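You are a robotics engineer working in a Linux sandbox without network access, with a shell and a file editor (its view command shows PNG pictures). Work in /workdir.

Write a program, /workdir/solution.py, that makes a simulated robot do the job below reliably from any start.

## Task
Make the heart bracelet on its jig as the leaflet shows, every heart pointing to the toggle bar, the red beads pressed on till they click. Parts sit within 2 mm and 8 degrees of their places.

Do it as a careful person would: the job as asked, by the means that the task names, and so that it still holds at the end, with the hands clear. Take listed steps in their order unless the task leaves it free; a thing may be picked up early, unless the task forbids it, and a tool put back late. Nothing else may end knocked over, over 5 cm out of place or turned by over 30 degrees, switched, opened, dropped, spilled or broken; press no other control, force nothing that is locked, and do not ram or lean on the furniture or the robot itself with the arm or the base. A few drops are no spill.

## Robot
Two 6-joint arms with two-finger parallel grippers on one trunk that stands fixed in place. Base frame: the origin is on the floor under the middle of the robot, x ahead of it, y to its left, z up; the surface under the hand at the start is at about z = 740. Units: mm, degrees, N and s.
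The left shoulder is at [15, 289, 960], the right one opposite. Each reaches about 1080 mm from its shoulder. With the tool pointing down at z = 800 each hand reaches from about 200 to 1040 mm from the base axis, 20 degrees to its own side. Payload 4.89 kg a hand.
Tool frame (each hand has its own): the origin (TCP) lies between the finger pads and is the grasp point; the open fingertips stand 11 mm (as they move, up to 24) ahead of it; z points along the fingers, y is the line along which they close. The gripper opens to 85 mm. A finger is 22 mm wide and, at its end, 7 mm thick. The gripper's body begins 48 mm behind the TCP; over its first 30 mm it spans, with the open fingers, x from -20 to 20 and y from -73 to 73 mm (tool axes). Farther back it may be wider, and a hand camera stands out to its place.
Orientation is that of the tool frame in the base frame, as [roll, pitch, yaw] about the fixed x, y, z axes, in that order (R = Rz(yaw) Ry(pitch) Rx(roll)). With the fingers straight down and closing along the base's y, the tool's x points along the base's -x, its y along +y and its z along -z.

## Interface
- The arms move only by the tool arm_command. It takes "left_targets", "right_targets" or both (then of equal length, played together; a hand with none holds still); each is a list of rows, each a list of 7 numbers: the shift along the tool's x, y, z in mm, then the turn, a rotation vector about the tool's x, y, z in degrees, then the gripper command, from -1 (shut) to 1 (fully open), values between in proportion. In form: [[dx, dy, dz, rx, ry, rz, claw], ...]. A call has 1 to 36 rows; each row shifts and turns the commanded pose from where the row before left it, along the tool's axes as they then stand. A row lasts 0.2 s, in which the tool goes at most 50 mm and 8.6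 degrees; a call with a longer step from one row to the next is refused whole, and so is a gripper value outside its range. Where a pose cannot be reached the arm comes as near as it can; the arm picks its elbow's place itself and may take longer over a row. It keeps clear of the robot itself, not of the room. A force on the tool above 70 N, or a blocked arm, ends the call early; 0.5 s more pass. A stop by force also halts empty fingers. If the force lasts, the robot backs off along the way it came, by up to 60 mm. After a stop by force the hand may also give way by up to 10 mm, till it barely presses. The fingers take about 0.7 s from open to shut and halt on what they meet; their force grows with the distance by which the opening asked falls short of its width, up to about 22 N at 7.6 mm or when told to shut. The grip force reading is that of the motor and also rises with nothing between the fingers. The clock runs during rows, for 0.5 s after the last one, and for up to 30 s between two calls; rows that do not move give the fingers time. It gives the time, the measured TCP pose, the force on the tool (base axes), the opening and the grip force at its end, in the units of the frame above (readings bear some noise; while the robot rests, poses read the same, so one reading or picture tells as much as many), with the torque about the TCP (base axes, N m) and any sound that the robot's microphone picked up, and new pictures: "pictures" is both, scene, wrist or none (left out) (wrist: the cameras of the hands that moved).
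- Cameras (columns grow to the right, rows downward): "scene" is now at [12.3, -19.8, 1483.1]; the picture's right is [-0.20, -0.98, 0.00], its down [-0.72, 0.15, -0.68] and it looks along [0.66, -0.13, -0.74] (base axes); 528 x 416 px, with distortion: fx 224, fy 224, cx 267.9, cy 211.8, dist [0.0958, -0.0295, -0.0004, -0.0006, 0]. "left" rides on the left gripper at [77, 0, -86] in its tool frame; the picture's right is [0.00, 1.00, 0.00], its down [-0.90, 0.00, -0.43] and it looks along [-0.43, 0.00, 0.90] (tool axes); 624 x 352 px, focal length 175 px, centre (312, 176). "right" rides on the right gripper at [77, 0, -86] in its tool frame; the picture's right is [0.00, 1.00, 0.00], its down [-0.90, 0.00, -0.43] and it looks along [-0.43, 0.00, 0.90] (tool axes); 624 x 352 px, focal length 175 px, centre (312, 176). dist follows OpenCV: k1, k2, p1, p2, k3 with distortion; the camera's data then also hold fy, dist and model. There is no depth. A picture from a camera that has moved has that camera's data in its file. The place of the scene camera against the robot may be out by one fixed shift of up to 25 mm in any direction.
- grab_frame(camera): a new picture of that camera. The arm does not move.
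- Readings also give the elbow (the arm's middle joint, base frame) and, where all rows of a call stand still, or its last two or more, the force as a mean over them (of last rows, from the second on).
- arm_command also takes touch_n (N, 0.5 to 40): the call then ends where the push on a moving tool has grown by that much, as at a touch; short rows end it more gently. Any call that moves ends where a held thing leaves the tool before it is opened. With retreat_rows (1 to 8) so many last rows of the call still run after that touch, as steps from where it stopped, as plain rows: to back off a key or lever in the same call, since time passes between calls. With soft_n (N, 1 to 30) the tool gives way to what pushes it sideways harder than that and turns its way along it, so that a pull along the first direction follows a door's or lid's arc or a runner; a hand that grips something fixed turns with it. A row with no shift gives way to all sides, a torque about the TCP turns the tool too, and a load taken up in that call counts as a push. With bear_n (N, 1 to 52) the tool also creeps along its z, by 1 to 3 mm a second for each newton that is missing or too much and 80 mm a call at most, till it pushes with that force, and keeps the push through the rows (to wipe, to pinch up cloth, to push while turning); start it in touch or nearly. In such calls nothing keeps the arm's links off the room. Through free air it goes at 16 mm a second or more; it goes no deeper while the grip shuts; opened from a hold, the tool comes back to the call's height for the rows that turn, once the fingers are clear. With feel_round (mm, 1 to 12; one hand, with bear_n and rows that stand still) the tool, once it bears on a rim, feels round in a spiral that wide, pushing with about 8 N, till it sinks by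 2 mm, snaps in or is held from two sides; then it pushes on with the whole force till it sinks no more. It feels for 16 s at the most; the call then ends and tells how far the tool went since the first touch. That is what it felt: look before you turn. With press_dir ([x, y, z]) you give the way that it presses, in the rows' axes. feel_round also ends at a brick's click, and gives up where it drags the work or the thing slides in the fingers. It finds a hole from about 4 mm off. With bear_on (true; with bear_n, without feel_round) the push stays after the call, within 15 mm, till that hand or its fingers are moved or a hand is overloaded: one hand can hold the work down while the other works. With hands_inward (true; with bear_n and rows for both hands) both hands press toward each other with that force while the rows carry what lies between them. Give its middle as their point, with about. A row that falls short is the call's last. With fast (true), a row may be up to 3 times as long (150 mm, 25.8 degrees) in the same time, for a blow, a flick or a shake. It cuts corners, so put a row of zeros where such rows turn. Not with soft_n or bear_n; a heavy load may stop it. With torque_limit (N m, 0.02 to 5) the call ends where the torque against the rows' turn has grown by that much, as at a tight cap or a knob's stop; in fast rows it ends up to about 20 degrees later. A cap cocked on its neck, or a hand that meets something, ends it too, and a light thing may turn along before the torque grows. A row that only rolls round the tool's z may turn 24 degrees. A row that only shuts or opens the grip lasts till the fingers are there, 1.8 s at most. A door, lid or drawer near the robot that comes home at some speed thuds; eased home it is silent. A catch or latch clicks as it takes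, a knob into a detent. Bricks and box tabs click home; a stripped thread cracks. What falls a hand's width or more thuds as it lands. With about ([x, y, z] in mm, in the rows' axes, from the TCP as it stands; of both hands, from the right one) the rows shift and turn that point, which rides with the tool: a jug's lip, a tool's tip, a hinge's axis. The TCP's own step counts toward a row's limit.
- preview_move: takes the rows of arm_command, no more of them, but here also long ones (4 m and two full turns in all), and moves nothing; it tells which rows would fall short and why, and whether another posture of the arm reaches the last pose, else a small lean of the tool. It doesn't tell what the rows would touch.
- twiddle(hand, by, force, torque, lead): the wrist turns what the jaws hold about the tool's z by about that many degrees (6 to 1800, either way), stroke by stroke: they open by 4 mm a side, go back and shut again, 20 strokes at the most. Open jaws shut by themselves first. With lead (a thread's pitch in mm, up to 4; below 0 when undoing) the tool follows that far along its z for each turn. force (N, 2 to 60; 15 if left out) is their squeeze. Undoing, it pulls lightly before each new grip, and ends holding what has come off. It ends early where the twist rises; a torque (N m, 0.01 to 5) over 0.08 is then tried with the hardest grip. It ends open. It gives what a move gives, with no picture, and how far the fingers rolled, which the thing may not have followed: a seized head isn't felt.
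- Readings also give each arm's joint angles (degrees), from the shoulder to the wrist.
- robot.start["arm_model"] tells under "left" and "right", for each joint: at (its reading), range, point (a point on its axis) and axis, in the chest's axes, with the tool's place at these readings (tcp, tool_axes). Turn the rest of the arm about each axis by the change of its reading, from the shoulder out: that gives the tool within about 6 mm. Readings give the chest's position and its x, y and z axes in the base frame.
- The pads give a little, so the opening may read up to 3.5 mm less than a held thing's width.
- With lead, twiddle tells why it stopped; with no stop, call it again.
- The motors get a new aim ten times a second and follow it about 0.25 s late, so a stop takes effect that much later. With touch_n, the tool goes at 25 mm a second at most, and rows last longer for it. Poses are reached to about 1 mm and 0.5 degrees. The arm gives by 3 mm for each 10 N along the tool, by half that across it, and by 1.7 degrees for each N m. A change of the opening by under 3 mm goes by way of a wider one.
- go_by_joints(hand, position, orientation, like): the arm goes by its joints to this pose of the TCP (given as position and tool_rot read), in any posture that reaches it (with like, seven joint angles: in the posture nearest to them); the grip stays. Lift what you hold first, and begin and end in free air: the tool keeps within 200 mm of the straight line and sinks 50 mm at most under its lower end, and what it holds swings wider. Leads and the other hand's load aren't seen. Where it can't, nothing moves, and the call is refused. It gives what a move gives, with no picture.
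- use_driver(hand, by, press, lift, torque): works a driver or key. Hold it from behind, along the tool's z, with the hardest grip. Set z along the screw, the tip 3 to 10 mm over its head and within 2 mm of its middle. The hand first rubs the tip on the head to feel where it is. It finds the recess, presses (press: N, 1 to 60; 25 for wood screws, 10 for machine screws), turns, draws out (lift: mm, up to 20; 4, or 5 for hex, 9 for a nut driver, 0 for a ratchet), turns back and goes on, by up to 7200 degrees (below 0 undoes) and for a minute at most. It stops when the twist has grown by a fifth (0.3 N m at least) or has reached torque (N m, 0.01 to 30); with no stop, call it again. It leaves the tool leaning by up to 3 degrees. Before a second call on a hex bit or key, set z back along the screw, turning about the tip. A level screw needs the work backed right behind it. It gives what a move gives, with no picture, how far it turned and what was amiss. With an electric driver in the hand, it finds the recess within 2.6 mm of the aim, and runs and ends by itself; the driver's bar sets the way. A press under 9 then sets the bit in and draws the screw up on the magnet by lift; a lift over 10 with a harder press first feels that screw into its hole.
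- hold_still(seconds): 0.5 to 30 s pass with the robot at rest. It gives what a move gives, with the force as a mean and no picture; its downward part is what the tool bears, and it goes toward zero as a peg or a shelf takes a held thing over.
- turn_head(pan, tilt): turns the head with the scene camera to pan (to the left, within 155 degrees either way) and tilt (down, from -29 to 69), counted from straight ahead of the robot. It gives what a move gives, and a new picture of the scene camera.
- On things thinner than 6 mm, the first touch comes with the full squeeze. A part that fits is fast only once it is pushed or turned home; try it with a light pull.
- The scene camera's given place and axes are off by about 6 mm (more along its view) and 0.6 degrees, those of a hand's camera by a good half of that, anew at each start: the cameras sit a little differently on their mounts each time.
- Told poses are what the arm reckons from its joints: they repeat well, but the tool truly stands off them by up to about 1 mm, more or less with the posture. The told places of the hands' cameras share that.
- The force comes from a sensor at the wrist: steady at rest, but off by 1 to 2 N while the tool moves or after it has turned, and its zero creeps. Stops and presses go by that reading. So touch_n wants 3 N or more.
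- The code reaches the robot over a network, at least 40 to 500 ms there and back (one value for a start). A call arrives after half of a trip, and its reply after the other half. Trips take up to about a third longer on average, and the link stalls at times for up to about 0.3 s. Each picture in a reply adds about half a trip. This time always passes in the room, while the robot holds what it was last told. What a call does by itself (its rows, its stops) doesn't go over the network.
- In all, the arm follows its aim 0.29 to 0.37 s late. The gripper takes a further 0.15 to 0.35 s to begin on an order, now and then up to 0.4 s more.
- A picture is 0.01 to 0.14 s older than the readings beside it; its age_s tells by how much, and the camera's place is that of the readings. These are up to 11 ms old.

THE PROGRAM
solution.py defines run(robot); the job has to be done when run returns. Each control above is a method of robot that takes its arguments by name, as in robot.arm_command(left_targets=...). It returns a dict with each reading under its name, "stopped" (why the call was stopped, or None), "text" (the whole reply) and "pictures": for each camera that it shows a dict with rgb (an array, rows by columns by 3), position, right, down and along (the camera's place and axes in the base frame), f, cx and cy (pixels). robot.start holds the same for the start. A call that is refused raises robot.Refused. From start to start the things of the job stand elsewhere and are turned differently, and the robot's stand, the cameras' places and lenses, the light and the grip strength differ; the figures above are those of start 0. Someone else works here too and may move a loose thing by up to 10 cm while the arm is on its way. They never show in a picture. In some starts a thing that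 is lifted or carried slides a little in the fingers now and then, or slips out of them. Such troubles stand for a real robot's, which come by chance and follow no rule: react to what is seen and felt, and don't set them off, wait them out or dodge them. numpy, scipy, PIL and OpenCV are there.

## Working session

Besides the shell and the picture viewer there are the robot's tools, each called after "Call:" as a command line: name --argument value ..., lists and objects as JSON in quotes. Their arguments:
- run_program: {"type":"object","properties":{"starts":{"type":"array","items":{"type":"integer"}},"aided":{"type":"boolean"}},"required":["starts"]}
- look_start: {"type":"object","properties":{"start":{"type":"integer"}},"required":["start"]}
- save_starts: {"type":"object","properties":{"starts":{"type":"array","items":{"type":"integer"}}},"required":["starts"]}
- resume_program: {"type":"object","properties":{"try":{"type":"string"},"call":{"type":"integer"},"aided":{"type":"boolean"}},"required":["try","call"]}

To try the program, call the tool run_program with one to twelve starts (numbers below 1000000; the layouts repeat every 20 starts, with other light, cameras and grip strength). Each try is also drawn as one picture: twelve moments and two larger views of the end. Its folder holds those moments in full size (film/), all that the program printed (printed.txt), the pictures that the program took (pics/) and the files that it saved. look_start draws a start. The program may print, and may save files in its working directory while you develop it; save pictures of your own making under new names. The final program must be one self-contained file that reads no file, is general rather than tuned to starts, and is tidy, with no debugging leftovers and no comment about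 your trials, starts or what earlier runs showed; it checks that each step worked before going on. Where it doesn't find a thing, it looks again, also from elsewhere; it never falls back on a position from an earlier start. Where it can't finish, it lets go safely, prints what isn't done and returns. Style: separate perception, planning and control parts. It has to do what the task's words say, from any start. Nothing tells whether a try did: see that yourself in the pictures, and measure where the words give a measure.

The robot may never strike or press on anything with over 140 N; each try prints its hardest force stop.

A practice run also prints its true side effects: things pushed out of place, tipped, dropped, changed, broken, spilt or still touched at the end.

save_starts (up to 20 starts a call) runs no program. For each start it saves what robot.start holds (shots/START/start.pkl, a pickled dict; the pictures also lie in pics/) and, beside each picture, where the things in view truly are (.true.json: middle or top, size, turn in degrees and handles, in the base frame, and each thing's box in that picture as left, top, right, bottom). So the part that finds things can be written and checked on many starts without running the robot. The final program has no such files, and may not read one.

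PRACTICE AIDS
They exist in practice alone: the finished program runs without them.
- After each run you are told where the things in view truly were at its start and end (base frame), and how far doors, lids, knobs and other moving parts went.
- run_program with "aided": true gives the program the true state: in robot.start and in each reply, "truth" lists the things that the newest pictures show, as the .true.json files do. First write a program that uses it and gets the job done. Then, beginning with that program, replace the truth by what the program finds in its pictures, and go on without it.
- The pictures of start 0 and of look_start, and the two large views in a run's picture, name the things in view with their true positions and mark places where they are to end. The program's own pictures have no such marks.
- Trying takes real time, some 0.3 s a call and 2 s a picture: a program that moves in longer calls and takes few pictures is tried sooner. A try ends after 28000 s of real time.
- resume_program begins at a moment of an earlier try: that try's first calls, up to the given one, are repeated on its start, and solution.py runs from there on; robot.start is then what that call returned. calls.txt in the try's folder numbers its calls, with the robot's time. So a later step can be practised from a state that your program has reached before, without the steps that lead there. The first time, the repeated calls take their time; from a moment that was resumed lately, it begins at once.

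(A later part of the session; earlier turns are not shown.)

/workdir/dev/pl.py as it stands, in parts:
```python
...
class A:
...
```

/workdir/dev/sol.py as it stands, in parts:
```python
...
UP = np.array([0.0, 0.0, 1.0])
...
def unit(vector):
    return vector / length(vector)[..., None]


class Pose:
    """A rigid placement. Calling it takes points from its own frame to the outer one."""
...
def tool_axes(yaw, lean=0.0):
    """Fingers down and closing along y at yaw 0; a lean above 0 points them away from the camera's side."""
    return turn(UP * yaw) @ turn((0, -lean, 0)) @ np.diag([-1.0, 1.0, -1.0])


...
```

```bash
cd /workdir; cat src/p3_control.py
```

```text
# ======================================================================================
# Control
# ======================================================================================

PARKING = {"left": (480, 520, 1000), "right": (480, -520, 1000)}        # base frame
CRUISE_Z = 200.0                # the TCP's height on the way from and to the parking place
SHUT_TIP = 23.7                 # from the TCP to the shut fingertips as they touch
TOUCH, PRESS = 3.0, 9.0
MOST_ROWS = 36
MOST_DRIFT = 6.0                # a part that has slid farther in the fingers is gripped anew
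MOST_ATTEMPTS = 20              # at any one step
CHECKPOINTS = (LEAFLET[-7], LEAFLET[-1])        # before the beads and at the end, all the work is looked over


class Mishap(Exception):
    """A step went wrong in a way that a new attempt may mend."""


class GiveUp(Exception):
    """The job cannot be finished."""


class Arm:
    """One arm with its gripper and camera. It takes and gives poses in the jig's frame."""

    def __init__(self, robot, side):
        self.robot, self.side, self.reading = robot, side, robot.start
        self.reach = Reach(robot.start, side)
        self.jig = Pose()                       # in the base frame, as this arm reckons it
        self.aim = self.measured                # the commanded pose, in the base frame
        self.mount = self.measured.inverse() @ told_pose(robot.start["pictures"][side])
        self.claw, self.parked, self.heard_click = 1.0, False, False
        self.held = None                        # the part between the fingers, in the tool's frame
        self.dropped = None                     # a part as it was when the fingers lost it
        self.chance = np.random.default_rng(0)

    @property
    def measured(self):
        axes = Rotation.from_euler("xyz", self.reading[f"{self.side}_tool_rot"], degrees=True).as_matrix()
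        return Pose(self.reading[f"{self.side}_position"], axes)

    @property
    def tool(self):
        return self.jig.inverse() @ self.measured

    @property
    def commanded(self):
        return self.jig.inverse() @ self.aim

    @property
    def opening(self):
        return self.reading[f"{self.side}_opening"]

    def load(self, tool=None):
        """The held part, with the tool where it is or at another pose."""
        return self.held.placed((tool or self.tool) @ self.held.pose)

    def reaches(self, tool, margin=0.0):
        return self.reach.spare(self.jig @ tool) >= margin

    def rows_to(self, goal, step):
        """Rows from the commanded pose to a goal. Each makes up for the rounding of the one before."""
        start = self.commanded
        way, swing = goal.position - start.position, yaw_and_lean(goal) - yaw_and_lean(start)
        count = int(max(length(way) / step, length(swing) / 7.5)) + 1
        for pose in [between(start, goal, share) for share in np.arange(1, count) / count] + [goal]:
            change = self.commanded.inverse() @ pose
            row = np.round([*change.position, *Rotation.from_matrix(change.axes).as_rotvec(degrees=True)], 1)
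            self.aim = self.aim @ Pose(row[:3], turn(row[3:]))
            yield [*row.tolist(), self.claw]

    def send(self, rows, **options):
        """One call. Returns why it was stopped, or an empty text."""
        self.parked = False
        try:
            self.reading = self.robot.arm_command(**{f"{self.side}_targets": rows}, **options)
        except self.robot.Refused as refusal:
            self.aim = self.measured
            raise Mishap(f"a move was refused: {refusal}") from refusal
        stopped = self.reading["stopped"] or ""
        self.heard_click |= bool(re.search(r"heard:.*(snap|click)", self.reading["text"]))
        if "on the row's line" in stopped and "touch_n" in options:
            self.aim = Pose((*self.aim.position[:2], self.measured.position[2]), self.aim.axes)
        elif stopped:
            self.aim = self.measured
        if self.held and ("left the tool" in stopped or self.opening < 1.5):
            self.dropped, self.held = self.load(), None
            raise Mishap(f"the {self.dropped.name} slipped out of the fingers")
        return stopped

    def still(self, count):
        return [[0.0] * 6 + [self.claw]] * count

    def move(self, *goals, opening=None, step=45.0, pause=1, picture=False):
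        """Go through poses in free air, with a pause at each."""
        if opening is not None:
            self.claw = float(np.clip(2 * opening / FULL_OPENING - 1, -1, 1))
        rows, travelled = [], np.zeros(3)
        for goal in goals or [self.commanded]:
            travelled += np.abs((self.jig @ goal).position - self.aim.position)
            rows += [*self.rows_to(goal, step), *self.still(pause)]
        for first in range(0, len(rows), MOST_ROWS):
            last = first + MOST_ROWS >= len(rows)
            stopped = self.send(rows[first:first + MOST_ROWS], pictures="wrist" if picture and last else "none")
            if stopped:
                raise Mishap(stopped)
        miss = self.measured.position - self.aim.position
        if length(miss) > 3 or (self.aim.inverse() @ self.measured).tilt > 1.5:
            self.aim = self.measured
        else:
            self.aim = self.aim.shifted(0.25 * miss * (travelled > 1.5))
        if length(miss) > 10:
            raise Mishap(f"the {self.side} arm fell short by {length(miss):.0f} mm")

    def lower(self, height, touch=TOUCH):
        """Go straight down till the TCP is at a height. Tell how far above it a touch stopped the hand."""
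        depth = self.tool.position[2] - height
        rows = self.rows_to(self.commanded.shifted(-UP * depth), max(2.0, depth / 30))
        stopped = self.send([*rows, *self.still(1)], touch_n=touch)
        if stopped and "as much as was asked" not in stopped:
            raise Mishap(stopped)
        return self.tool.position[2] - height

    def feel_for_hole(self):
        """Feel round till the held part sinks into a hole. Tell whether it did."""
        stopped = self.send(self.still(3), bear_n=TOUCH, feel_round=4)
        self.aim = self.measured
        return "sank" in stopped

    def rise(self):
        if raised(self.tool, held=self.held).position[2] > self.tool.position[2] + 1:
            self.move(raised(self.commanded, held=self.held), step=15)

    def travel(self, goal, **options):
        """Go to a pose at or above the travel height, from wherever the hand is."""
        self.rise()
        over = [Pose((*goal.position[:2], CRUISE_Z), goal.axes)] if self.tool.position[2] > CRUISE_Z - 10 else []
        self.move(*filter(self.reaches, over), goal, **options)

    def park(self):
        if not self.parked:
            self.rise()
            here = self.commanded
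            above = Pose((here.position[0] - 60, here.position[1], max(CRUISE_Z, here.position[2])), here.axes)
            self.move(above, self.jig.inverse() @ Pose(PARKING[self.side], tool_axes(0)))
            self.parked = True

    def settle(self, goal, tolerance=0.2):
        """Bring the fingertips exactly to their place. Tiny steps don't move the arm, so it goes off and back."""
        tips = (0, 0, SHUT_TIP)
        self.move(goal)
        for _ in range(10):
            error = ((self.jig @ goal)(tips) - self.measured(tips)) * LEVEL
            off = np.abs(error) > tolerance
            if not off.any():
                return
            place = (self.jig @ goal)(tips) - self.measured.axes @ tips
            again = Pose(np.where(off, place, self.aim.position), self.aim.axes)
            away = again.shifted(-np.sign(error) * off * self.chance.uniform(1.6, 2.6))
            self.move(self.jig.inverse() @ away, self.jig.inverse() @ again, pause=0)
        if length(error) > 1.2:
            raise Mishap("the hand does not come to rest at its place")

    def look(self, goal=None, **options):
        """A picture from where the hand is, or from another pose."""
        if goal:
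            self.travel(goal, picture=True, **options)
        else:
            self.move(picture=True, pause=0, **options)
        return View(self.reading["pictures"][self.side], self.tool @ self.mount)

    def release(self, opening):
        self.held = None
        self.move(opening=opening, pause=2)
        self.rise()


class Job:
    """What is known of the parts, and the steps that bring them onto the jig."""

    def __init__(self, robot):
        self.robot = robot
        self.arms = [Arm(robot, "left"), Arm(robot, "right")]
        self.arm = None                         # the one at work; the other is parked
        self.loose, self.seated = [], []
        self.lost = None                        # a part that is not where it was last known to be
        self.failed = []                        # the grips that have not held since the last step was done

    # ---- finding the jig ----

    def use(self, arm):
        for other in self.arms:
            if other is not arm:
                other.park()
        self.arm = arm
        return arm

    def sight_board(self):
        picture = self.robot.start["pictures"]["scene"]
        board = find_board(View(picture, told_pose(picture)))
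        for pan in (0, 30, -30):
            if board is None:
                for arm in self.arms:
                    arm.park()
                picture = self.robot.turn_head(pan=pan, tilt=45)["pictures"]["scene"]
                board = find_board(View(picture, told_pose(picture)))
        if board is None:
            raise GiveUp("the work board is not in sight")
        return board

    def sight_plate(self, arm):
        """The jig's pose in its supposed frame, looked for from several places."""
        for x, y in ((0, 0), (-60, 0), (-30, 90), (-30, -90)):
            tool = viewpoint(arm, (x, y, PLATE_Z), SURVEY_Z + 45)
            plate = tool and find_plate(self.use(arm).look(tool), Pose())
            if plate:
                return plate
        raise GiveUp("the jig is not in sight")

    def register(self, arm):
        """Find the jig exactly, as this arm reckons it, and the true place of the arm's camera."""
        arm.jig = arm.jig @ self.sight_plate(arm)
        views = [arm.look(tool, opening=FULL_OPENING) for tool in calibration_poses(arm)]
        first = calibrate(views, Pose())
        if first is None:
            raise Mishap("the pockets of the jig were not seen clearly")
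        between_pockets = first[1]((0, 64 * np.sign(arm.reach.shoulder[1]), 0))
        arm.travel(raised(Pose(between_pockets, tool_axes(0))), opening=0)
        rail = arm.lower(SHUT_TIP - 10) - 10
        arm.rise()
        second = calibrate(views, Pose(UP * rail))
        if second is None or rail < -9:
            raise Mishap("the rail of the jig was not where it was seen")
        arm.mount, arm.jig = arm.mount @ second[0], arm.jig @ second[1]

    def set_up(self):
        jig = self.sight_board()
        for arm, side in zip(self.arms, (1, -1)):
            for other in self.arms[self.arms.index(arm):]:
                other.jig = jig
            for _ in range(4):
                try:
                    self.register(arm)
                    self.survey(np.array([-15, 235 * side, HOLDER_Z]), [arm])
                    break
                except Mishap as mishap:
                    print(f"Setting up the {arm.side} arm again: {mishap}")
            else:
                raise GiveUp("the jig could not be measured")
            jig = arm.jig

    def shift_jig(self, change):
        for arm in self.arms:
            arm.jig = arm.jig @ change

    def check_jig(self):
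        """Follow the jig if it has been moved, and take note of parts that are no longer seated on it."""
        arm = self.arm
        plate = self.sight_plate(arm)
        moved = length(plate([(0, y, 0) for y in POCKETS]) - [(0, y, 0) for y in POCKETS]).max() > 3
        if moved:
            self.shift_jig(plate)
        view = arm.look(viewpoint(arm, np.zeros(3), EYE_Z))
        error = jig_error(view, self.seated)
        if error and (moved or length(error.position) + abs(error.yaw) > 1.2):
            self.shift_jig(error)
            view = View(view.picture, error.inverse() @ view.pose)
        for goal in [goal for goal in self.seated if not is_buried(goal, self.seated)]:
            seen = fit_part([view], goal, FLAT)
            if not (seen.score > 0.6 and drift(seen, goal) < 1 or self.is_seated(goal) or self.is_seated(goal, 32)):
                self.seated.remove(goal)
                self.loose.append(goal.placed(goal.pose))

    # ---- finding the parts ----

    def views_of(self, point, eye_z, asides, arms=None):
        """Pictures of a point from side by side, by the arm at work or else the nearest that reaches."""
        arms = arms or by_nearness(self.arms, point)
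        if self.arm in arms and self.arm.reaches(Pose(point + (60, 0, 50), tool_axes(0))):
            arms = [self.arm] + arms
        for arm in arms:
            tools = [viewpoint(arm, point, eye_z, aside) for aside in asides]
            if all(tools):
                tools.sort(key=lambda tool: length(tool.position - arm.tool.position))
                return [self.use(arm).look(tool) for tool in tools]
        return []

    def take_stock(self, view, point, half):
        """Bring the list of loose parts up to date in a window. Returns those that were not known there."""
        known, found = self.loose, spot_parts(view, point, half, self.seated)

        def same(part, other):
            return part.shape is other.shape and length((part.pose.position - other.pose.position)[:2]) < 8

        self.loose = found + [part for part in known if not any(same(part, other) for other in found)]
        return [part for part in found if not any(same(part, other) for other in known)]

    def survey(self, point, arms=None):
        views = self.views_of(point, SURVEY_Z, [0], arms)
        return self.take_stock(views[0], point, SURVEY_HALF) if views else []

    def inspect(self, guess, baseline=52):
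        """A part as a close look shows it, or None if it is not there."""
        views = self.views_of(guess.pose.position, EYE_Z, (-baseline, baseline))
        part = views and examine(views, guess)
        if not part or part.score < (0.45 if part.shape.is_link else 0.65):
            return None
        return replace(part, colour=colour_of(views, part))

    def is_seated(self, goal, baseline=52):
        part = self.inspect(goal, baseline)
        return bool(part) and sits_at(part, goal)

    def candidates(self, goal):
        """Parts that may do for a step: a lost one, then known ones, then whatever a search shows."""
        def known():
            return sorted((part for part in self.loose if will_do(part, goal)), key=lambda part: (
                abs(ground(part.pose.position) - HOLDER_Z) < 1,
                -length(self.arms[1].jig(part.pose.position) - self.arms[1].reach.shoulder)))

        lost, self.lost = self.lost, None
        for point in search_points(lost.pose.position) if lost else ():
            yield from [part for part in self.survey(point) if part.shape is lost.shape]
        last = goal
        for last in known():
            yield last
        for point in search_points(last.pose.position):
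            self.survey(point)
            yield from known()
        self.check_jig()

    def locate(self, goal):
        for guess in self.candidates(goal):
            part = self.inspect(guess)
            self.loose = [other for other in self.loose if other is not guess] + [part] * bool(part)
            if part and will_do(part, goal):
                return part
        raise Mishap(f"no {goal.name} was found")

    # ---- handling the parts ----

    def others(self, part=None):
        return [other for other in self.loose + self.seated if other is not part]

    def pick_up(self, arm, part, grip):
        self.use(arm).travel(raised(grip.tool), opening=grip.opening)
        arm.settle(raised(grip.tool, ground(part.pose.position, margin=30) + 16), tolerance=0.35)
        spare = 3.0 * grip.on_floor
        if arm.lower(grip.tool.position[2] - spare) - spare > 1.5:
            raise Mishap(f"the fingers met something on their way to the {part.name}")
        arm.move(opening=0, pause=2)
        if abs(arm.opening - grip.width) > (2.5 if is_upright(part) else max(2.5, grip.width / 3)):
            arm.release(grip.opening)
            raise Mishap(f"the fingers missed the {part.name}")
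        self.loose.remove(part)
        closing = arm.tool.axes[:, 1]
        part = part.placed(part.pose.shifted(closing * (closing @ (arm.tool.position - grip.tool.position))))
        arm.held = in_hand(part, arm.tool)
        arm.rise()

    def follow_held(self):
        """Look at the held part over bare board, and take note of how it has slid in the fingers."""
        arm, view = self.arm, self.arm.look()
        before = arm.load()
        seen = fit_held(view, before, arm.tool, arm.opening)
        if seen.score < 0.55 or drift(seen, before) > MOST_DRIFT:
            raise Mishap(f"the {before.name} has slid too far in the fingers")
        share = 1.0 if drift(seen, before) > 1.2 else 0.6 if before.shape.is_link else 0.3
        change = before.pose.inverse() @ seen.pose
        arm.held = arm.held.placed(arm.held.pose @ Pose(share * change.position, yaw=share * change.yaw))

    def holds_true(self, view, slack):
        """Whether a picture shows the held part where it is believed to be."""
        arm = self.arm
        seen = fit_held(view, arm.load(), arm.tool, arm.opening)
        return seen.score > 0.35 and drift(seen, arm.load()) < slack

    def put_down(self):
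        arm = self.arm
        arm.rise()
        *route, end = plan_put_down(arm, arm.commanded, arm.held, arm.opening, self.others())[1]
        arm.move(*route, step=25)
        arm.move(end.shifted(UP * 9), step=15)
        arm.lower(end.position[2] - 5)
        part = arm.load()
        arm.release(arm.opening + 12)
        x, y, _ = part.pose.position
        self.loose.append(part.placed(Pose((x, y, ground((x, y)) + part.shape.rest), yaw=part.pose.yaw)))

    def carry(self, goal, grip):
        """Bring the held part to just above its goal. Returns the height of the TCP at which to let go."""
        arm = self.arm
        route = carry_route(arm, goal, grip.tool, tool_at_goal(arm.load(grip.tool), goal, grip.tool))
        for _ in range(2):
            arm.move(*route, step=25)
            self.follow_held()
            tool = tool_at_goal(arm.load(grip.tool), goal, grip.tool)
            arm.move(raised(tool), step=25)
            underside = 5.0 if goal.shape is STUD else POST_TOP + 2
            arm.settle(tool.shifted(UP * (underside + goal.shape.rest - goal.pose.position[2])))
            view = arm.look()
            if plate_is_gone(view):
                raise Mishap("the jig has moved")
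            if self.holds_true(view, slack=1.5):
                break
            route = [raised(tool), route[-1]]
        fall = max(0.4, 0.3 - clearance(tool, grip.width, grip.opening, self.others()))
        if fall > 4:
            raise Mishap(f"the fingers have no room at the place of the {goal.name}")
        return tool.position[2] + fall * goal.shape.is_link

    def seat(self, goal, height, grip):
        arm = self.arm
        arm.heard_click = False
        if goal.shape is STUD:
            above = arm.lower(height - 4) - 4
            if 0.5 < above < 8:
                sank = arm.feel_for_hole()
                above = arm.tool.position[2] - height - 0.7 * sank
            if above > 0.6:
                raise Mishap("the stud did not find its pocket")
        elif goal.shape is BEAD:
            if arm.lower(height - 3, PRESS) > 7 and not arm.heard_click:
                raise Mishap("the bead did not go onto its stud")
        elif arm.lower(height) > 1.5 or not self.holds_true(arm.look(), slack=2.5):
            raise Mishap(f"the {goal.name} did not go over its studs")
        arm.release(grip.opening)

    def press_bead(self, goal):
        """Press on a bead with the shut fingers. Tell whether it clicked or went all the way down."""
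        top = goal.pose.position + UP * BEAD.rest
        arm = next(arm for arm in by_nearness(self.arms, top) if arm.reaches(raised(Pose(top, tool_axes(0)))))
        self.use(arm).travel(raised(Pose(top, tool_axes(0)), TRAVEL_Z + 6), opening=0)
        arm.heard_click = False
        arm.lower(top[2] + SHUT_TIP - 8, 2 * PRESS)
        home = arm.heard_click or abs(arm.tool.position[2] - SHUT_TIP - top[2]) < 1
        arm.rise()
        return home

    def attempt(self, goal):
        """One try at a step. It ends with the part seated, or put where it is easier to grip."""
        part = self.locate(goal)
        if not sits_at(part, goal):
            direct = plan_direct(part, goal, self.arms, self.others(part), self.failed)
            arm, grip = direct or plan_any_grip(part, self.arms, self.others(part), self.failed) or (None, None)
            if arm is None:
                raise Mishap(f"the {part.name} lies where it cannot be gripped")
            self.failed.append(grip)
            self.pick_up(arm, part, grip)
            self.failed.pop()
            if not direct:
                return self.put_down()
            self.seat(goal, self.carry(goal, grip), grip)
            if goal.shape is BEAD and arm.heard_click:
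                return self.tick_off(goal)
            part = self.inspect(goal)
            self.loose, self.lost = self.loose + [part] * bool(part), None if part else goal
            if not part or not sits_at(part, goal):
                raise Mishap(f"the {goal.name} does not sit right")
        if goal.shape is BEAD and not self.press_bead(goal):
            raise Mishap("the bead did not click")
        self.loose.remove(part)
        self.tick_off(goal)

    def tick_off(self, goal):
        self.seated.append(goal)
        self.failed.clear()

    def free_hand(self):
        """Put down what the working hand holds, or note where it was lost."""
        arm = self.arm
        if arm and arm.held:
            self.put_down()
        if arm and arm.dropped:
            self.lost, arm.dropped = arm.dropped, None
            arm.release(25)

    def assemble(self):
        attempts, upset = dict.fromkeys(LEAFLET, 0), False
        while upset or self.missing():
            goal = (self.missing() or LEAFLET[-1:])[0]
            attempts[goal] += 1
            if attempts[goal] > MOST_ATTEMPTS:
                raise GiveUp(f"the {goal.name} could not be seated")
            try:
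                if upset:
                    self.free_hand()
                    self.check_jig()
                    upset = False
                else:
                    self.attempt(goal)
                    upset = goal in self.seated and goal in CHECKPOINTS
            except Mishap as mishap:
                print(f"Trying again: {mishap}")
                upset = True

    def missing(self):
        return [goal for goal in LEAFLET if goal not in self.seated]

    def withdraw(self):
        for step in [self.free_hand] + [arm.park for arm in self.arms]:
            try:
                step()
            except Mishap as mishap:
                print(f"While withdrawing: {mishap}")


def run(robot):
    job = Job(robot)
    try:
        job.set_up()
        job.assemble()
        print("The bracelet is done.")
    except (GiveUp, Mishap) as trouble:
        print(f"Stopped: {trouble}. Not on the jig: {', '.join(goal.name for goal in job.missing())}.")
    job.withdraw()
```

```bash
cd /workdir; for f in tail_log.py sh.sh dl.py xj.py x2.py pl.py lg.py; do echo "### $f"; cat dev/$f; done
```

```text
### tail_log.py


# ---------------- development logging ----------------
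import pickle, os, time, traceback
np.set_printoptions(precision=2, suppress=True, linewidth=200)
LOG = []
def ps(p):
    return 'None' if not p else f"[{p.name} {p.pose.position[0]:.1f},{p.pose.position[1]:.1f},{p.pose.position[2]:.1f} yaw {p.pose.yaw:.1f} tilt {p.pose.tilt:.0f} s{p.score:.2f}]"
def truth_near(arm, part):
    key = {HEART: 'heart link', RING: 'ring', BAR: 'bar', STUD: 'stud', BEAD: 'bead'}[part.shape]
    ts = [t for t in arm.reading.get('truth', []) if key in t['name']]
    if not ts: return ''
    t = min(ts, key=lambda t: length(arm.jig.local(t['centre']) - part.pose.position))
    return f"truth {arm.jig.local(t['centre']).round(1)} yaw {t['yaw']} tilt {t['tilt']}"
JOB = []
def say(*a):
    j = JOB[0]; t = max(a_.reading['time'] for a_ in j.arms)
    print(f"t={t:.0f} c={NCALL[0]} {j.arm.side[0] if j.arm else '-'} v{len(LOG) - 1}", *a, flush=True)
NCALL = [0]
def hook(owner, name, after):
    old = getattr(owner, name) if isinstance(owner, type) else owner[name]
    def new(*a, **k):
        t = time.process_time(); r = old(*a, **k); after(r, time.process_time() - t, *a, **k); return r
    setattr(owner, name, new) if isinstance(owner, type) else owner.__setitem__(name, new)
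def on_look(v, dt, arm, *a, **k):
    j = JOB[0]
    pic = dict(v.picture); pic['rgb'] = cv2.imencode('.png', pic['rgb'])[1]
    LOG.append(dict(picture=pic, pose=(v.pose.position, v.pose.axes), tool=(arm.tool.position, arm.tool.axes), jig=(arm.jig.position, arm.jig.axes),
                    side=arm.side, opening=arm.opening, truth=arm.reading.get('truth'), seated=[LEAFLET.index(g) for g in j.seated], time=arm.reading['time']))
hook(Arm, 'look', on_look)
G = globals()
hook(Job, '__init__', lambda r, dt, j, *a: JOB.append(j))
hook(Job, 'register', lambda r, dt, j, arm: say('register', arm.jig.position, f'{arm.jig.yaw:.2f} {arm.jig.tilt:.2f} cpu {dt:.1f}'))
hook(G, 'spot_parts', lambda r, dt, v, m, *a: say('spot', np.round(m[:2]), f'cpu {dt:.1f}', ' '.join(f"[{p.colour[:3]} {p.shape.name[-4:]} {p.pose.position[0]:.0f},{p.pose.position[1]:.0f},{p.pose.position[2]:.0f} {p.score:.2f}]" for p in r)))
hook(G, 'examine', lambda r, dt, vs, g: say('examine', ps(g), '->', ps(r), truth_near(JOB[0].arm, r), f'cpu {dt:.1f}'))
hook(G, 'fit_held', lambda r, dt, v, p, *a: say(f'  held drift {drift(r, p):.2f} d={(r.pose.position - p.pose.position)[:2]} dyaw {wrap(r.pose.yaw - p.pose.yaw):.1f} s{r.score:.2f} at {p.pose.position.round(1)} o={JOB[0].arm.opening}', truth_near(JOB[0].arm, r)))
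hook(G, 'jig_error', lambda r, dt, *a: say('jig_error', r and (r.position, round(r.yaw, 2))))
hook(G, 'find_plate', lambda r, dt, *a: say('find_plate', r and (r.position, round(r.yaw, 2))))
def on_plan(name):
    return lambda r, dt, *a: say(name, r and f"{r[0].side} {r[1].tool.position} {yaw_and_lean(r[1].tool).round()} w{r[1].width:.1f} o{r[1].opening:.1f} bite {r[1].bite:.1f} ov {r[1].overlap:.1f} floor {r[1].on_floor}", f'cpu {dt:.1f}')
hook(G, 'plan_direct', on_plan('plan_direct')); hook(G, 'plan_any_grip', on_plan('plan_any_grip'))
hook(Arm, 'lower', lambda r, dt, arm, h, *a, **k: say(f'  lower to {h:.1f} left {r:.2f} stop={bool(arm.reading["stopped"])} xy {arm.load().pose.position if arm.held else arm.tool.position} F {arm.reading[arm.side + "_force"]} click {arm.heard_click}'))
hook(Job, 'put_down', lambda r, dt, j: say('PUT DOWN', ps(j.loose[-1])))
hook(Arm, 'feel_for_hole', lambda r, dt, arm: say('  feel', r, arm.load().pose.position, str(arm.reading['stopped'])[30:110]))
hook(Job, 'press_bead', lambda r, dt, j, g: say('PRESS', r))
START = int((re.findall(r'start(\d+)', os.getcwd()) or [0])[-1])
RNG = np.random.default_rng(START)
def inject(k):
    """Starts 900000+: open the fingers during some carries, to exercise the recovery."""
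    arm = JOB[0].arm
    if START < 900000 or not arm or not arm.held or 'touch_n' in k or 'bear_n' in k: return False
    rows = k[arm.side + '_targets']
    moving = [i for i, r in enumerate(rows) if np.hypot(r[0], r[1]) > 10]
    if len(moving) < 3 or RNG.random() > DROP_P: return False
    i = max(0, int(RNG.choice(moving)) - 1); g = float(2 * (arm.opening + 12) / 85 - 1)
    k[arm.side + '_targets'] = (rows[:i] + [r[:6] + [g] for r in rows[i:i + 4]] + [[0] * 6 + [g]] * 2)[:36]
    say('INJECT drop of', arm.held.name); return True
DROP_P = 0.2
class Counting:
    def __init__(s, robot): s._r = robot
    def __getattr__(s, n):
        v = getattr(s._r, n)
        if n in ('arm_command', 'turn_head', 'grab_frame', 'hold_still', 'go_by_joints'):
            def f(**k):
                inj = inject(k) if n == 'arm_command' else False
                r = v(**k); NCALL[0] += 1
                if inj: r['stopped'] = 'the held thing left the tool (injected)'
                for l in r['text'].split('\n'):
                    if l.startswith('heard') and 'snap' not in l: print('   ', l)
                return r
            return f
        return v
_run = run
def run(robot):
    try: _run(Counting(robot))
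    except Exception: traceback.print_exc(file=__import__('sys').stdout)
    finally:
        pickle.dump(LOG, open('log.pkl', 'wb')); print('.' * 1900); say('END cpu', round(time.process_time()), 'seated', len(JOB[0].seated))
### sh.sh
#!/bin/bash
# sh.sh run [t0] [t1] : compact log between two robot times
grep -av '^\.\.\.' /workdir/runs/$1/printed.txt | grep -av "${X:-find_plate\|jig_error\|held drift\|plan_direct [lr]}" | sed -e 's/ cpu [0-9.]*//; s/ F \[.*\] click False//; s/ tilt 0//g; s/  */ /g; s/gold stud/stud/g; s/red bead/bead/g; s/ c=[0-9]*//' | awk -F'[= ]' -v a=${2:-0} -v b=${3:-99999} '/^t=/{t=$2} t>=a&&t<=b' | cut -c1-${W:-170}
### dl.py
import sys,pickle,time; sys.path.insert(0,'/workdir/dev')
from sol import *
import lg
np.set_printoptions(precision=2, suppress=True, linewidth=200)
_c={}
def logof(run):
    if run not in _c: _c[run]=pickle.load(open(f'/workdir/runs/{run}/log.pkl','rb'))
    return _c[run]
def view(run,i):
    e=logof(run)[i];p=dict(e['picture']);p['rgb']=cv2.imdecode(p['rgb'],1)
    v=View(p,Pose(*e['pose']));v.tool=Pose(*e['tool']);v.jig=Pose(*e['jig']);v.opening=e['opening'];v.truth=e['truth'];v.seated=[LEAFLET[k] for k in e['seated']];v.side=e['side']
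    return v
def zoom(v,pt,w=40,s=8,part=None,img=None):
    u=v.project(np.array(pt,float))
    im=v.rgb if img is None else np.dstack([(np.clip(img,0,1)*255).astype(np.uint8)]*3)
    o=lg.crop(im,u[0],u[1],w,w,s,rot=False)
    if part is not None:
        b=part.balls;c=(v.project(b[:,:3])-u+w/2)*s;r=b[:,3]*v.focal[0]/v.pose.local(b[:,:3])[:,2]*s
        m=np.zeros(o.shape[:2],np.uint8)
        for cc,rr in zip(c,r): cv2.circle(m,(int(cc[0]*16),int(cc[1]*16)),int(rr*16),255,-1,cv2.LINE_8,4)
        cv2.drawContours(o,cv2.findContours(m,cv2.RETR_LIST,cv2.CHAIN_APPROX_NONE)[0],-1,(0,255,0),1)
    return o
import re
def exams(run):
    out=[]
    for l in open(f'/workdir/runs/{run}/printed.txt'):
        m=re.search(r'v(\d+) examine \[(\w*) ([a-z ]+) ([-\d.]+),([-\d.]+),([-\d.]+) yaw ([-\d.]+) tilt (\d+).*?-> \[.*? ([-\d.]+),([-\d.]+),([-\d.]+) yaw ([-\d.]+) tilt (\d+) s([-\d.]+)\](?: truth \[(.*?)\] yaw ([-\d.]+) tilt (\d+))?',l)
        if m:
            sh={s.name:s for s in (HEART,RING,BAR,STUD,BEAD)}[m[3]]
            g=Part(sh,m[2],Pose([float(m[k]) for k in (4,5,6)],yaw=float(m[7])))
            r=Part(sh,m[2],Pose([float(m[k]) for k in (9,10,11)],yaw=float(m[12])),float(m[14]))
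            t=(np.array(m[15].split(),float),float(m[16]),int(m[17])) if m[15] else None
            out.append((int(m[1]),g,r,t))
    return out
### xj.py


# ---- harness: a Job as it stood in a logged run (resume); needs tail_log.py before it ----
def nominal_kit():
    L=[Part(STUD,'gold',Pose((-55,-160-36*k,-19))) for k in range(6)]+[Part(HEART,c,Pose((x,y,-16.9))) for c,x,y in (('gold',25,285),('silver',25,165),('gold',-55,195),('copper',25,225),('copper',-55,255))]
    return L+[Part(RING,'gold',Pose((-55,315,-16.9))),Part(BAR,'gold',Pose((-53,135,-16.9)))]+[Part(BEAD,'red',Pose((25,-160-36*k,-13))) for k in range(6)]
class Resumed:
    def __init__(s, robot):
        s._r = robot; s.start = {**pickle.load(open('/workdir/shots/0/start.pkl', 'rb')), **{k: v for k, v in robot.start.items() if k != 'pictures'}}
    def __getattr__(s, n): return getattr(s._r, n)
def make_job(robot, run, index, seated):
    log = pickle.load(open(f'/workdir/runs/{run}/log.pkl', 'rb'))
    job = Job(Counting(Resumed(robot)))
    for arm in job.arms:
        e = [e for e in log[:index + 1] if e['side'] == arm.side][-1]
        arm.jig = Pose(*e['jig']); arm.mount = Pose(*e['tool']).inverse() @ Pose(*e['pose']); arm.claw = 2 * arm.opening / 85 - 1
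        arm.parked = arm.side != log[index]['side']
        if not arm.parked: job.arm = arm
    job.seated = list(LEAFLET[:seated]); job.loose = nominal_kit()[seated:]
    return job
def toss(job, goal, spot, yaw, lean, tips=None):
    """Pick the next part and let it fall at a spot, leaning."""
    part = job.locate(goal); arm, grip = plan_direct(part, goal, job.arms, job.others(part), [])
    job.pick_up(arm, part, grip)
    y0 = yaw_and_lean(grip.tool)[0]
    tool = Pose((0, 0, 0), tool_axes(y0 + yaw, lean)); tool = tool.shifted((np.array([*spot, 0]) - tool(arm.held.pose.position)) * LEVEL)
    arm.move(raised(tool, 25, arm.held)); 
    if tips is not None: arm.move(raised(tool, tips, arm.held))
    job.lost, arm.held = arm.load(), None
    arm.move(opening=arm.opening + 25, pause=3, picture=True); say('TOSSED', spot, yaw, lean, truth_near(arm, job.lost)); arm.rise()
def steps(job, count):
    """Go on with the job for so many steps."""
    want = LEAFLET[:len(job.seated) + count]
    job.missing = lambda: [g for g in want if g not in job.seated]
    try: job.assemble()
    except GiveUp as e: say('GAVE UP', e); return False
    return True
def _run(robot): script(robot._r)
### x2.py
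def script(robot):
    job = make_job(robot, f'019_start{START}', 15, 0)
    for spot, yaw, lean, tips in (((-95, -200), 90, -70, -22), ((-100, -100), -130, -70, -22), ((-75, -180), -60, -70, -8), ((-24, 30), 130, -70, 3), ((-20, -60), -90, -70, 3), ((-48, 0), -90, -70, -8)):
        try: toss(job, job.missing()[0] if not job.seated else LEAFLET[len(job.seated)], spot, yaw, lean, tips)
        except Mishap as m: say('toss failed', m); job.free_hand()
        if not steps(job, 1): break
### pl.py
from dl import *
class A:
    def __init__(s,side,J):
        st=pickle.load(open('/workdir/shots/0/start.pkl','rb'));s.side=side;s.reach=Reach(st,side);s.jig=Pose((*J,779))
    def reaches(s,t,margin=0): return s.reach.spare(s.jig@t)>=margin
def kit():
    L=[Part(STUD,'gold',Pose((-55,-160-36*k,-19))) for k in range(6)]+[Part(HEART,c,Pose((x,y,-16.9))) for c,x,y in (('gold',25,285),('silver',25,165),('gold',-55,195),('copper',25,225),('copper',-55,255))]
    L+=[Part(RING,'gold',Pose((-55,315,-16.9))),Part(BAR,'gold',Pose((-53,135,-16.9)))]+[Part(BEAD,'red',Pose((25,-160-36*k,-13))) for k in range(6)]
    return L
def desc(r): return r and f"{r[0].side} yl {yaw_and_lean(r[1].tool).round()} w{r[1].width:.1f} o{r[1].opening:.1f} bite {r[1].bite:.1f} ov {r[1].overlap:.1f} sk {r[1].skew:.2f} floor {r[1].on_floor}"
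if __name__=='__main__':
  for J in ((790,70),):
    arms=[A('left',J),A('right',J)];L=kit();print(J)
    for k,g in enumerate(LEAFLET):
        r=plan_direct(L[k],g,arms,L[k+1:]+LEAFLET[:k],[])
        if k in(0,5,6,9,11,12,13,18) or not r: print('  ',g.name,desc(r))
    rng=np.random.default_rng(1)
    for k,pos in ((6,(-95,0,-28.9)),(6,(78,100,-28.9)),(8,(-30,-60,-14.9)),(11,(-95,200,-28.9)),(12,(-95,0,-28.9)),(12,(-50,0,-28.9)),(2,(-95,-200,-25.5)),(2,(-95,-100,-25.5)),(3,(-22,30,-11.5))):
        for yaw in (5,70,140,-100):
            p=L[k].placed(Pose(pos,turn(UP*yaw)@turn((0,107*(k<6),0))));o=L[k+1:]+LEAFLET[:k]
            t=time.time();r=plan_any_grip(p,arms,o,[])
            d=r and plan_put_down(r[0],r[1].tool,in_hand(p,r[1].tool),r[1].width,o)
            print(p.name,pos,yaw,desc(r),d and f"-> {d[0]:.1f} {d[1][-1].position.round()} {yaw_and_lean(d[1][-1]).round()} tilt {p.placed(d[1][-1]@r[1].tool.inverse()@p.pose).tilt:.0f} h {d[1][0].position[2]:.0f}",f'{time.time()-t:.1f}s')
### lg.py
import pickle, numpy as np, cv2
def load(run):
    return pickle.load(open(f'/workdir/runs/{run}/log.pkl','rb'))
def pic(r):
    return next(iter(r['pictures'].values()))
def save(ims,out,cols=1):
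    h=max(i.shape[0] for i in ims);w=max(i.shape[1] for i in ims)
    W=np.zeros((h*((len(ims)+cols-1)//cols),w*cols,3),np.uint8)
    for k,i in enumerate(ims):
        if i.ndim==2: i=np.dstack([i]*3)
        W[h*(k//cols):h*(k//cols)+i.shape[0],w*(k%cols):w*(k%cols)+i.shape[1]]=i
    cv2.imwrite('/workdir/pics/'+out,W[...,::-1])
def crop(im,u,v,w,h,s,rot=True):
    M=np.array([[1/s,0,u-w/2],[0,1/s,v-h/2]])
    o=cv2.warpAffine(im,M,(int(w*s),int(h*s)),flags=cv2.INTER_CUBIC|cv2.WARP_INVERSE_MAP)
    return o[::-1,::-1].copy() if rot else o
def proj(p,X):
    d=np.asarray(X,float)-p['position'];z=d@p['along']
    return np.stack([p['cx']+p['f']*(d@p['right'])/z,p['cy']+p['f']*(d@p['down'])/z],-1)
from scipy.spatial.transform import Rotation as Rot
np.set_printoptions(precision=2, suppress=True, linewidth=200)
class Cam:
    def __init__(s,p,corr=np.zeros(6),shift=np.zeros(3)):
        A=np.stack([p['right'],p['down'],p['along']],1)
        U,_,Vt=np.linalg.svd(A);A=U@Vt
        s.pos=p['position']+A@corr[:3]+shift; s.A=A@Rot.from_rotvec(corr[3:],degrees=True).as_matrix()
        s.f=p['f'];s.c=np.array([p['cx']-.5,p['cy']-.5]);s.rgb=p['rgb']
    def proj(s,X):
        d=(np.asarray(X,float)-s.pos)@s.A
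        return s.c+s.f*d[...,:2]/d[...,2:]
    def onz(s,uv,z):
        uv=np.asarray(uv,float)
        d=np.concatenate([(uv-s.c)/s.f,np.ones(uv.shape[:-1]+(1,))],-1)@s.A.T
        return s.pos+d*((z-s.pos[2])/d[...,2:])
    def rect(s,c,hx,hy,res):
        # rows: x decreasing, cols: y decreasing (as seen from the robot)
        xs=c[0]-np.arange(-hx,hx+1e-6,res);ys=c[1]-np.arange(-hy,hy+1e-6,res)
        G=np.stack([*np.meshgrid(xs,ys,indexing='ij'),np.full((len(xs),len(ys)),c[2])],-1)
        uv=s.proj(G).astype(np.float32)
        return cv2.remap(s.rgb,uv[...,0],uv[...,1],cv2.INTER_CUBIC),G
JS={1:(640,70),3:(690,20),6:(640,-80),16:(690,-30),17:(690,-30),18:(690,-30),4:(640,-80),12:(690,-30)}
def cams011(s):
    L=load(f'011_start{s}');cal={r[0]:(r[1],r[2]) for t,r in L if t=='calib'};out={}
    for t,r in L:
        if t in('calib','start'): continue
        h=next(iter(r['pictures']));x,z=cal[h]
        out[t]=Cam(r['pictures'][h],x[:6],-np.array([x[6],x[7],z-778]));out[t].r=r;out[t].hand=h
    return out
```

```bash
cd /workdir; W=200 dev/sh.sh 020_start21 | head -120; ls runs/020_start21 runs/020_start21/film
```

```text
t=95 r v1 examine [stud -55.0,-160.0,-19.0 yaw 0.0 s1.00] -> [stud -54.8,-160.1,-19.0 yaw 1.2 s0.88] truth [ -54.6 -159.8 -14.3] yaw -90.0
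t=106 r v1 lower to 9.1 left 0.37 stop=False xy [ -49.15 -160.49 9.46]
t=113 r v1 toss failed the stud slipped out of the fingers
t=119 r v2 spot [ -91. -187.] [gol stud -56,-197,-17 0.91] [gol stud -56,-232,-17 0.90] [gol stud -55,-303,-17 0.90] [gol stud -56,-267,-17 0.89] [gol stud -95,-161,-29 0.69]
t=124 r v4 examine [stud -95.4,-160.7,-29.0 yaw -5.8 s0.69] -> [stud -97.3,-163.2,-24.4 yaw -59.9 tilt 115 s0.82] truth [ -94.6 -159.8 -26.3] yaw -43.0 tilt 108
t=124 r v4 plan_direct None
t=124 r v4 plan_any_grip right [ -90.25 -153.52 -6.32] [ 54. -55.] w10.0 o19.0 bite 3.8 ov 2.9 floor False
t=144 r v4 lower to -6.3 left -0.61 stop=False xy [ -89.97 -153.96 -6.93]
t=157 r v4 lower to -10.4 left 4.54 stop=True xy [-94.89 -89.99 -14.15]
t=161 r v4 PUT DOWN [stud -94.9,-90.0,-29.0 yaw 42.9 s0.82]
t=167 r v6 examine [stud -94.9,-90.0,-29.0 yaw 42.9 s0.82] -> [stud -94.2,-91.6,-45.8 yaw -46.0 tilt 105 s0.35] truth [ -98.7 -100.9 -26.3] yaw -39.0 tilt 108
t=171 r v8 examine [stud -55.6,-196.5,-17.0 yaw 1.7 s0.91] -> [stud -55.0,-195.9,-19.0 yaw 1.2 s0.88] truth [ -54.5 -195.8 -14.4] yaw -90.0
t=177 r v8 lower to 9.1 left -0.47 stop=False xy [ -49.18 -195.69 8.62]
t=200 r v10 lower to 22.7 left 4.31 stop=True xy [-0.17 79.91 -0.69]
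t=207 r v12 examine [stud 0.0,80.0,-1.0 yaw 0.0 s1.00] -> [stud 0.0,79.8,-1.0 yaw 3.4 s0.89] truth [-0.1 80.3 3.9] yaw -90.0
t=211 r v14 examine [stud -55.7,-231.6,-17.0 yaw -4.2 s0.90] -> [stud -54.6,-231.9,-19.0 yaw -10.8 s0.87] truth [ -54.4 -231.8 -14.4] yaw -90.0
t=222 r v14 lower to 9.1 left -0.31 stop=False xy [ -48.6 -231.69 8.78]
t=233 r v14 toss failed stopped in row 3 (right hand): the arm was blocked (forearm on something outside); the commanded pose is now the measured one
t=241 r v14 lower to -7.1 left 9.97 stop=True xy [-95.18 -89.73 -23.2 ]
t=244 r v14 PUT DOWN [stud -95.2,-89.7,-29.0 yaw -100.9 s0.87]
t=250 r v16 examine [stud -95.2,-89.7,-29.0 yaw -100.9 s0.87] -> [stud -94.4,-89.3,-29.0 yaw -98.7 s0.84] truth [-94.7 -88.8 -24.3] yaw -178.0
t=257 r v16 lower to -0.9 left 4.15 stop=True xy [-88.3 -89.36 3.24]
Trying again: the fingers met something on their way to the stud
t=267 r v20 examine [stud -94.4,-89.3,-29.0 yaw -98.7 s0.84] -> [stud -94.6,-89.3,-29.0 yaw -93.1 s0.84] truth [-94.7 -88.8 -24.3] yaw -178.0
t=272 r v20 lower to -0.9 left 4.45 stop=True xy [-88.6 -89.07 3.54]
Trying again: the fingers met something on their way to the stud
t=282 r v24 examine [stud -94.6,-89.3,-29.0 yaw -93.1 s0.84] -> [stud -94.5,-89.3,-29.0 yaw -92.3 s0.83] truth [-94.7 -88.8 -24.3] yaw -178.0
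t=288 r v24 lower to -0.9 left 4.24 stop=True xy [-88.9 -92.07 3.34]
Trying again: the fingers met something on their way to the stud
t=298 r v28 examine [stud -94.5,-89.3,-29.0 yaw -92.3 s0.83] -> [stud -94.4,-89.2,-29.0 yaw -93.2 s0.83] truth [-94.7 -88.8 -24.3] yaw -178.0
t=304 r v28 lower to -0.9 left 4.64 stop=True xy [-89.6 -92.47 3.74]
Trying again: the fingers met something on their way to the stud
t=313 r v32 examine [stud -94.4,-89.2,-29.0 yaw -93.2 s0.83] -> [stud -94.4,-89.0,-29.0 yaw -98.7 s0.83] truth [-94.7 -88.8 -24.3] yaw -178.0
t=319 r v32 lower to -0.9 left 2.15 stop=True xy [-88.81 -86.06 1.24]
Trying again: the fingers met something on their way to the stud
t=329 r v36 examine [stud -94.4,-89.0,-29.0 yaw -98.7 s0.83] -> [stud -94.5,-89.0,-29.0 yaw -91.2 s0.83] truth [-94.7 -88.8 -24.3] yaw -178.0
t=337 r v36 lower to -0.9 left -0.45 stop=False xy [-88.91 -85.76 -1.36]
t=354 r v38 lower to 22.7 left 6.18 stop=True xy [ 0.48 47.82 1.16]
t=362 r v38 feel True [-0.79 48.51 -1.29] it sank and bears again, or is held from two sides; the commanded pose is now t
t=369 r v40 examine [stud 0.0,48.0,-1.0 yaw 0.0 s1.00] -> [stud -0.4,48.4,-1.0 yaw 4.8 s0.88] truth [ 0. 48.3 3.9] yaw -177.0
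t=374 r v42 examine [stud -55.6,-267.5,-17.0 yaw -0.8 s0.89] -> [stud -54.7,-267.9,-19.0 yaw 0.9 s0.88] truth [ -54.3 -267.8 -14.5] yaw -90.0
t=379 r v42 lower to 9.1 left 0.75 stop=False xy [ -49.02 -267.89 9.84]
t=391 r v42 TOSSED (-75, -180) -60 -70 truth [ -76.5 -177.8 -24.4] yaw -171.0
t=396 r v43 spot [ -76. -180.] [gol stud -55,-303,-17 0.90] [gol stud -77,-178,-29 0.87] [gol stud -98,-102,-29 0.64]
t=400 r v45 examine [stud -76.8,-178.0,-29.0 yaw 0.4 s0.87] -> [stud -76.9,-177.8,-29.0 yaw 3.8 s0.89] truth [ -76.5 -177.8 -24.4] yaw -171.0
t=409 r v45 lower to -0.9 left 0.05 stop=False xy [ -76.61 -177.64 -0.86]
t=425 r v47 lower to 23.1 left 3.82 stop=True xy [-0.05 16.11 -1.18]
t=432 r v49 examine [stud 0.0,16.0,-1.0 yaw 0.0 s1.00] -> [stud 0.0,15.9,-1.0 yaw 5.1 s0.89] truth [ 0.1 16.3 3.9] yaw -170.0
t=436 r v51 examine [stud -98.3,-101.7,-29.0 yaw 0.2 s0.64] -> [stud -96.5,-100.1,-26.3 yaw -55.9 tilt 97 s0.83] truth [ -99.7 -102.9 -27.3] yaw -46.0 tilt 108
t=436 r v51 plan_direct None
Traceback (most recent call last):
 File "solution.py", line 1517, in run
 try: _run(Counting(robot))
 ~~~~^^^^^^^^^^^^^^^^^
 File "solution.py", line 1558, in _run
 def _run(robot): script(robot._r)
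 ~~~~~~^^^^^^^^^^
 File "solution.py", line 1562, in script
 try: toss(job, job.missing()[0] if not job.seated else LEAFLET[len(job.seated)], spot, yaw, lean, tips)
 ~~~~^^^^^^^^^^^^^^^^^^^^^^^^^^^^^^^^^^^^^^^^^^^^^^^^^^^^^^^^^^^^^^^^^^^^^^^^^^^^^^^^^^^^^^^^^^^^^^
 File "solution.py", line 1543, in toss
 part = job.locate(goal); arm, grip = plan_direct(part, goal, job.arms, job.others(part), [])
 ^^^^^^^^^
TypeError: cannot unpack non-iterable NoneType object
t=436 r v51 END seated 3
runs/020_start21:
calls.txt
film
film.png
log.pkl
pics
printed.txt
solution.py

runs/020_start21/film:
00_0s.png
01_27s.png
02_49s.png
03_80s.png
04_104s.png
05_131s.png
06_165s.png
07_195s.png
08_244s.png
09_305s.png
10_362s.png
11_437s.png
```

```bash
cd /workdir; grep -n -i "forearm" runs/020_start21/calls.txt | head -3 | cut -c1-400; sed -n 1,6p runs/020_start21/calls.txt | cut -c1-250; grep -n "" runs/020_start21/calls.txt | sed -n '44,52p' | cut -c1-160
cat > /tmp/a.py <<'E'
import sys; sys.path.insert(0,'/workdir/dev')
from pl import *
a=A('right',(640,70)); r=a.reach; print(r.shoulder,r.span,r.wrist,r.hand)
for yaw,lean,pos in ((-130,-70,(-100,-100,30)),(-130,-70,(-100,-100,-8)),(0,46,(-95,0,-5)),(150,-55,(-95,0,-8)),(90,-55,(-95,0,-8)),(0,-55,(-95,0,-8))):
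    t=a.jig@Pose(pos,tool_axes(yaw,lean)); w=t((0,0,-r.hand)); out=w-r.shoulder; link=unit(np.cross(t.axes[:,2],np.cross(UP,out))); print(yaw,lean,w,w-r.wrist*link)
E
python3 /tmp/a.py; grep -a "tilt 108" runs/019*/printed.txt | cut -c1-220
```

```text
1 2.9 s arm_command
2 5.7 s arm_command
3 7.8 s arm_command
4 9.4 s arm_command
5 11.0 s arm_command
6 12.6 s arm_command
44:44 103.7 s arm_command
45:45 106.3 s arm_command
46:46 108.3 s arm_command
47:47 110.1 s arm_command
48:48 113.3 s arm_command
49:49 115.5 s arm_command
50:50 118.6 s arm_command
51:51 121.9 s arm_command
52:52 123.8 s arm_command
[  59.9 -419.9  960. ] 801.0253895871447 100.01238900318506 242.0285886370203
-130 -70 [ 393.81 -204.22  891.78] [ 363.91 -223.54  798.32]
-130 -70 [ 393.81 -204.22  853.78] [ 363.91 -223.54  760.32]
0 46 [370.9   70.   942.13] [324.03  -3.83 893.59]
150 -55 [373.3  169.13 909.82] [326.38  80.94 914.76]
90 -55 [545.   268.26 909.82] [507.51 215.08 985.77]
0 -55 [743.26  70.   909.82] [690.2   31.97 985.59]
```

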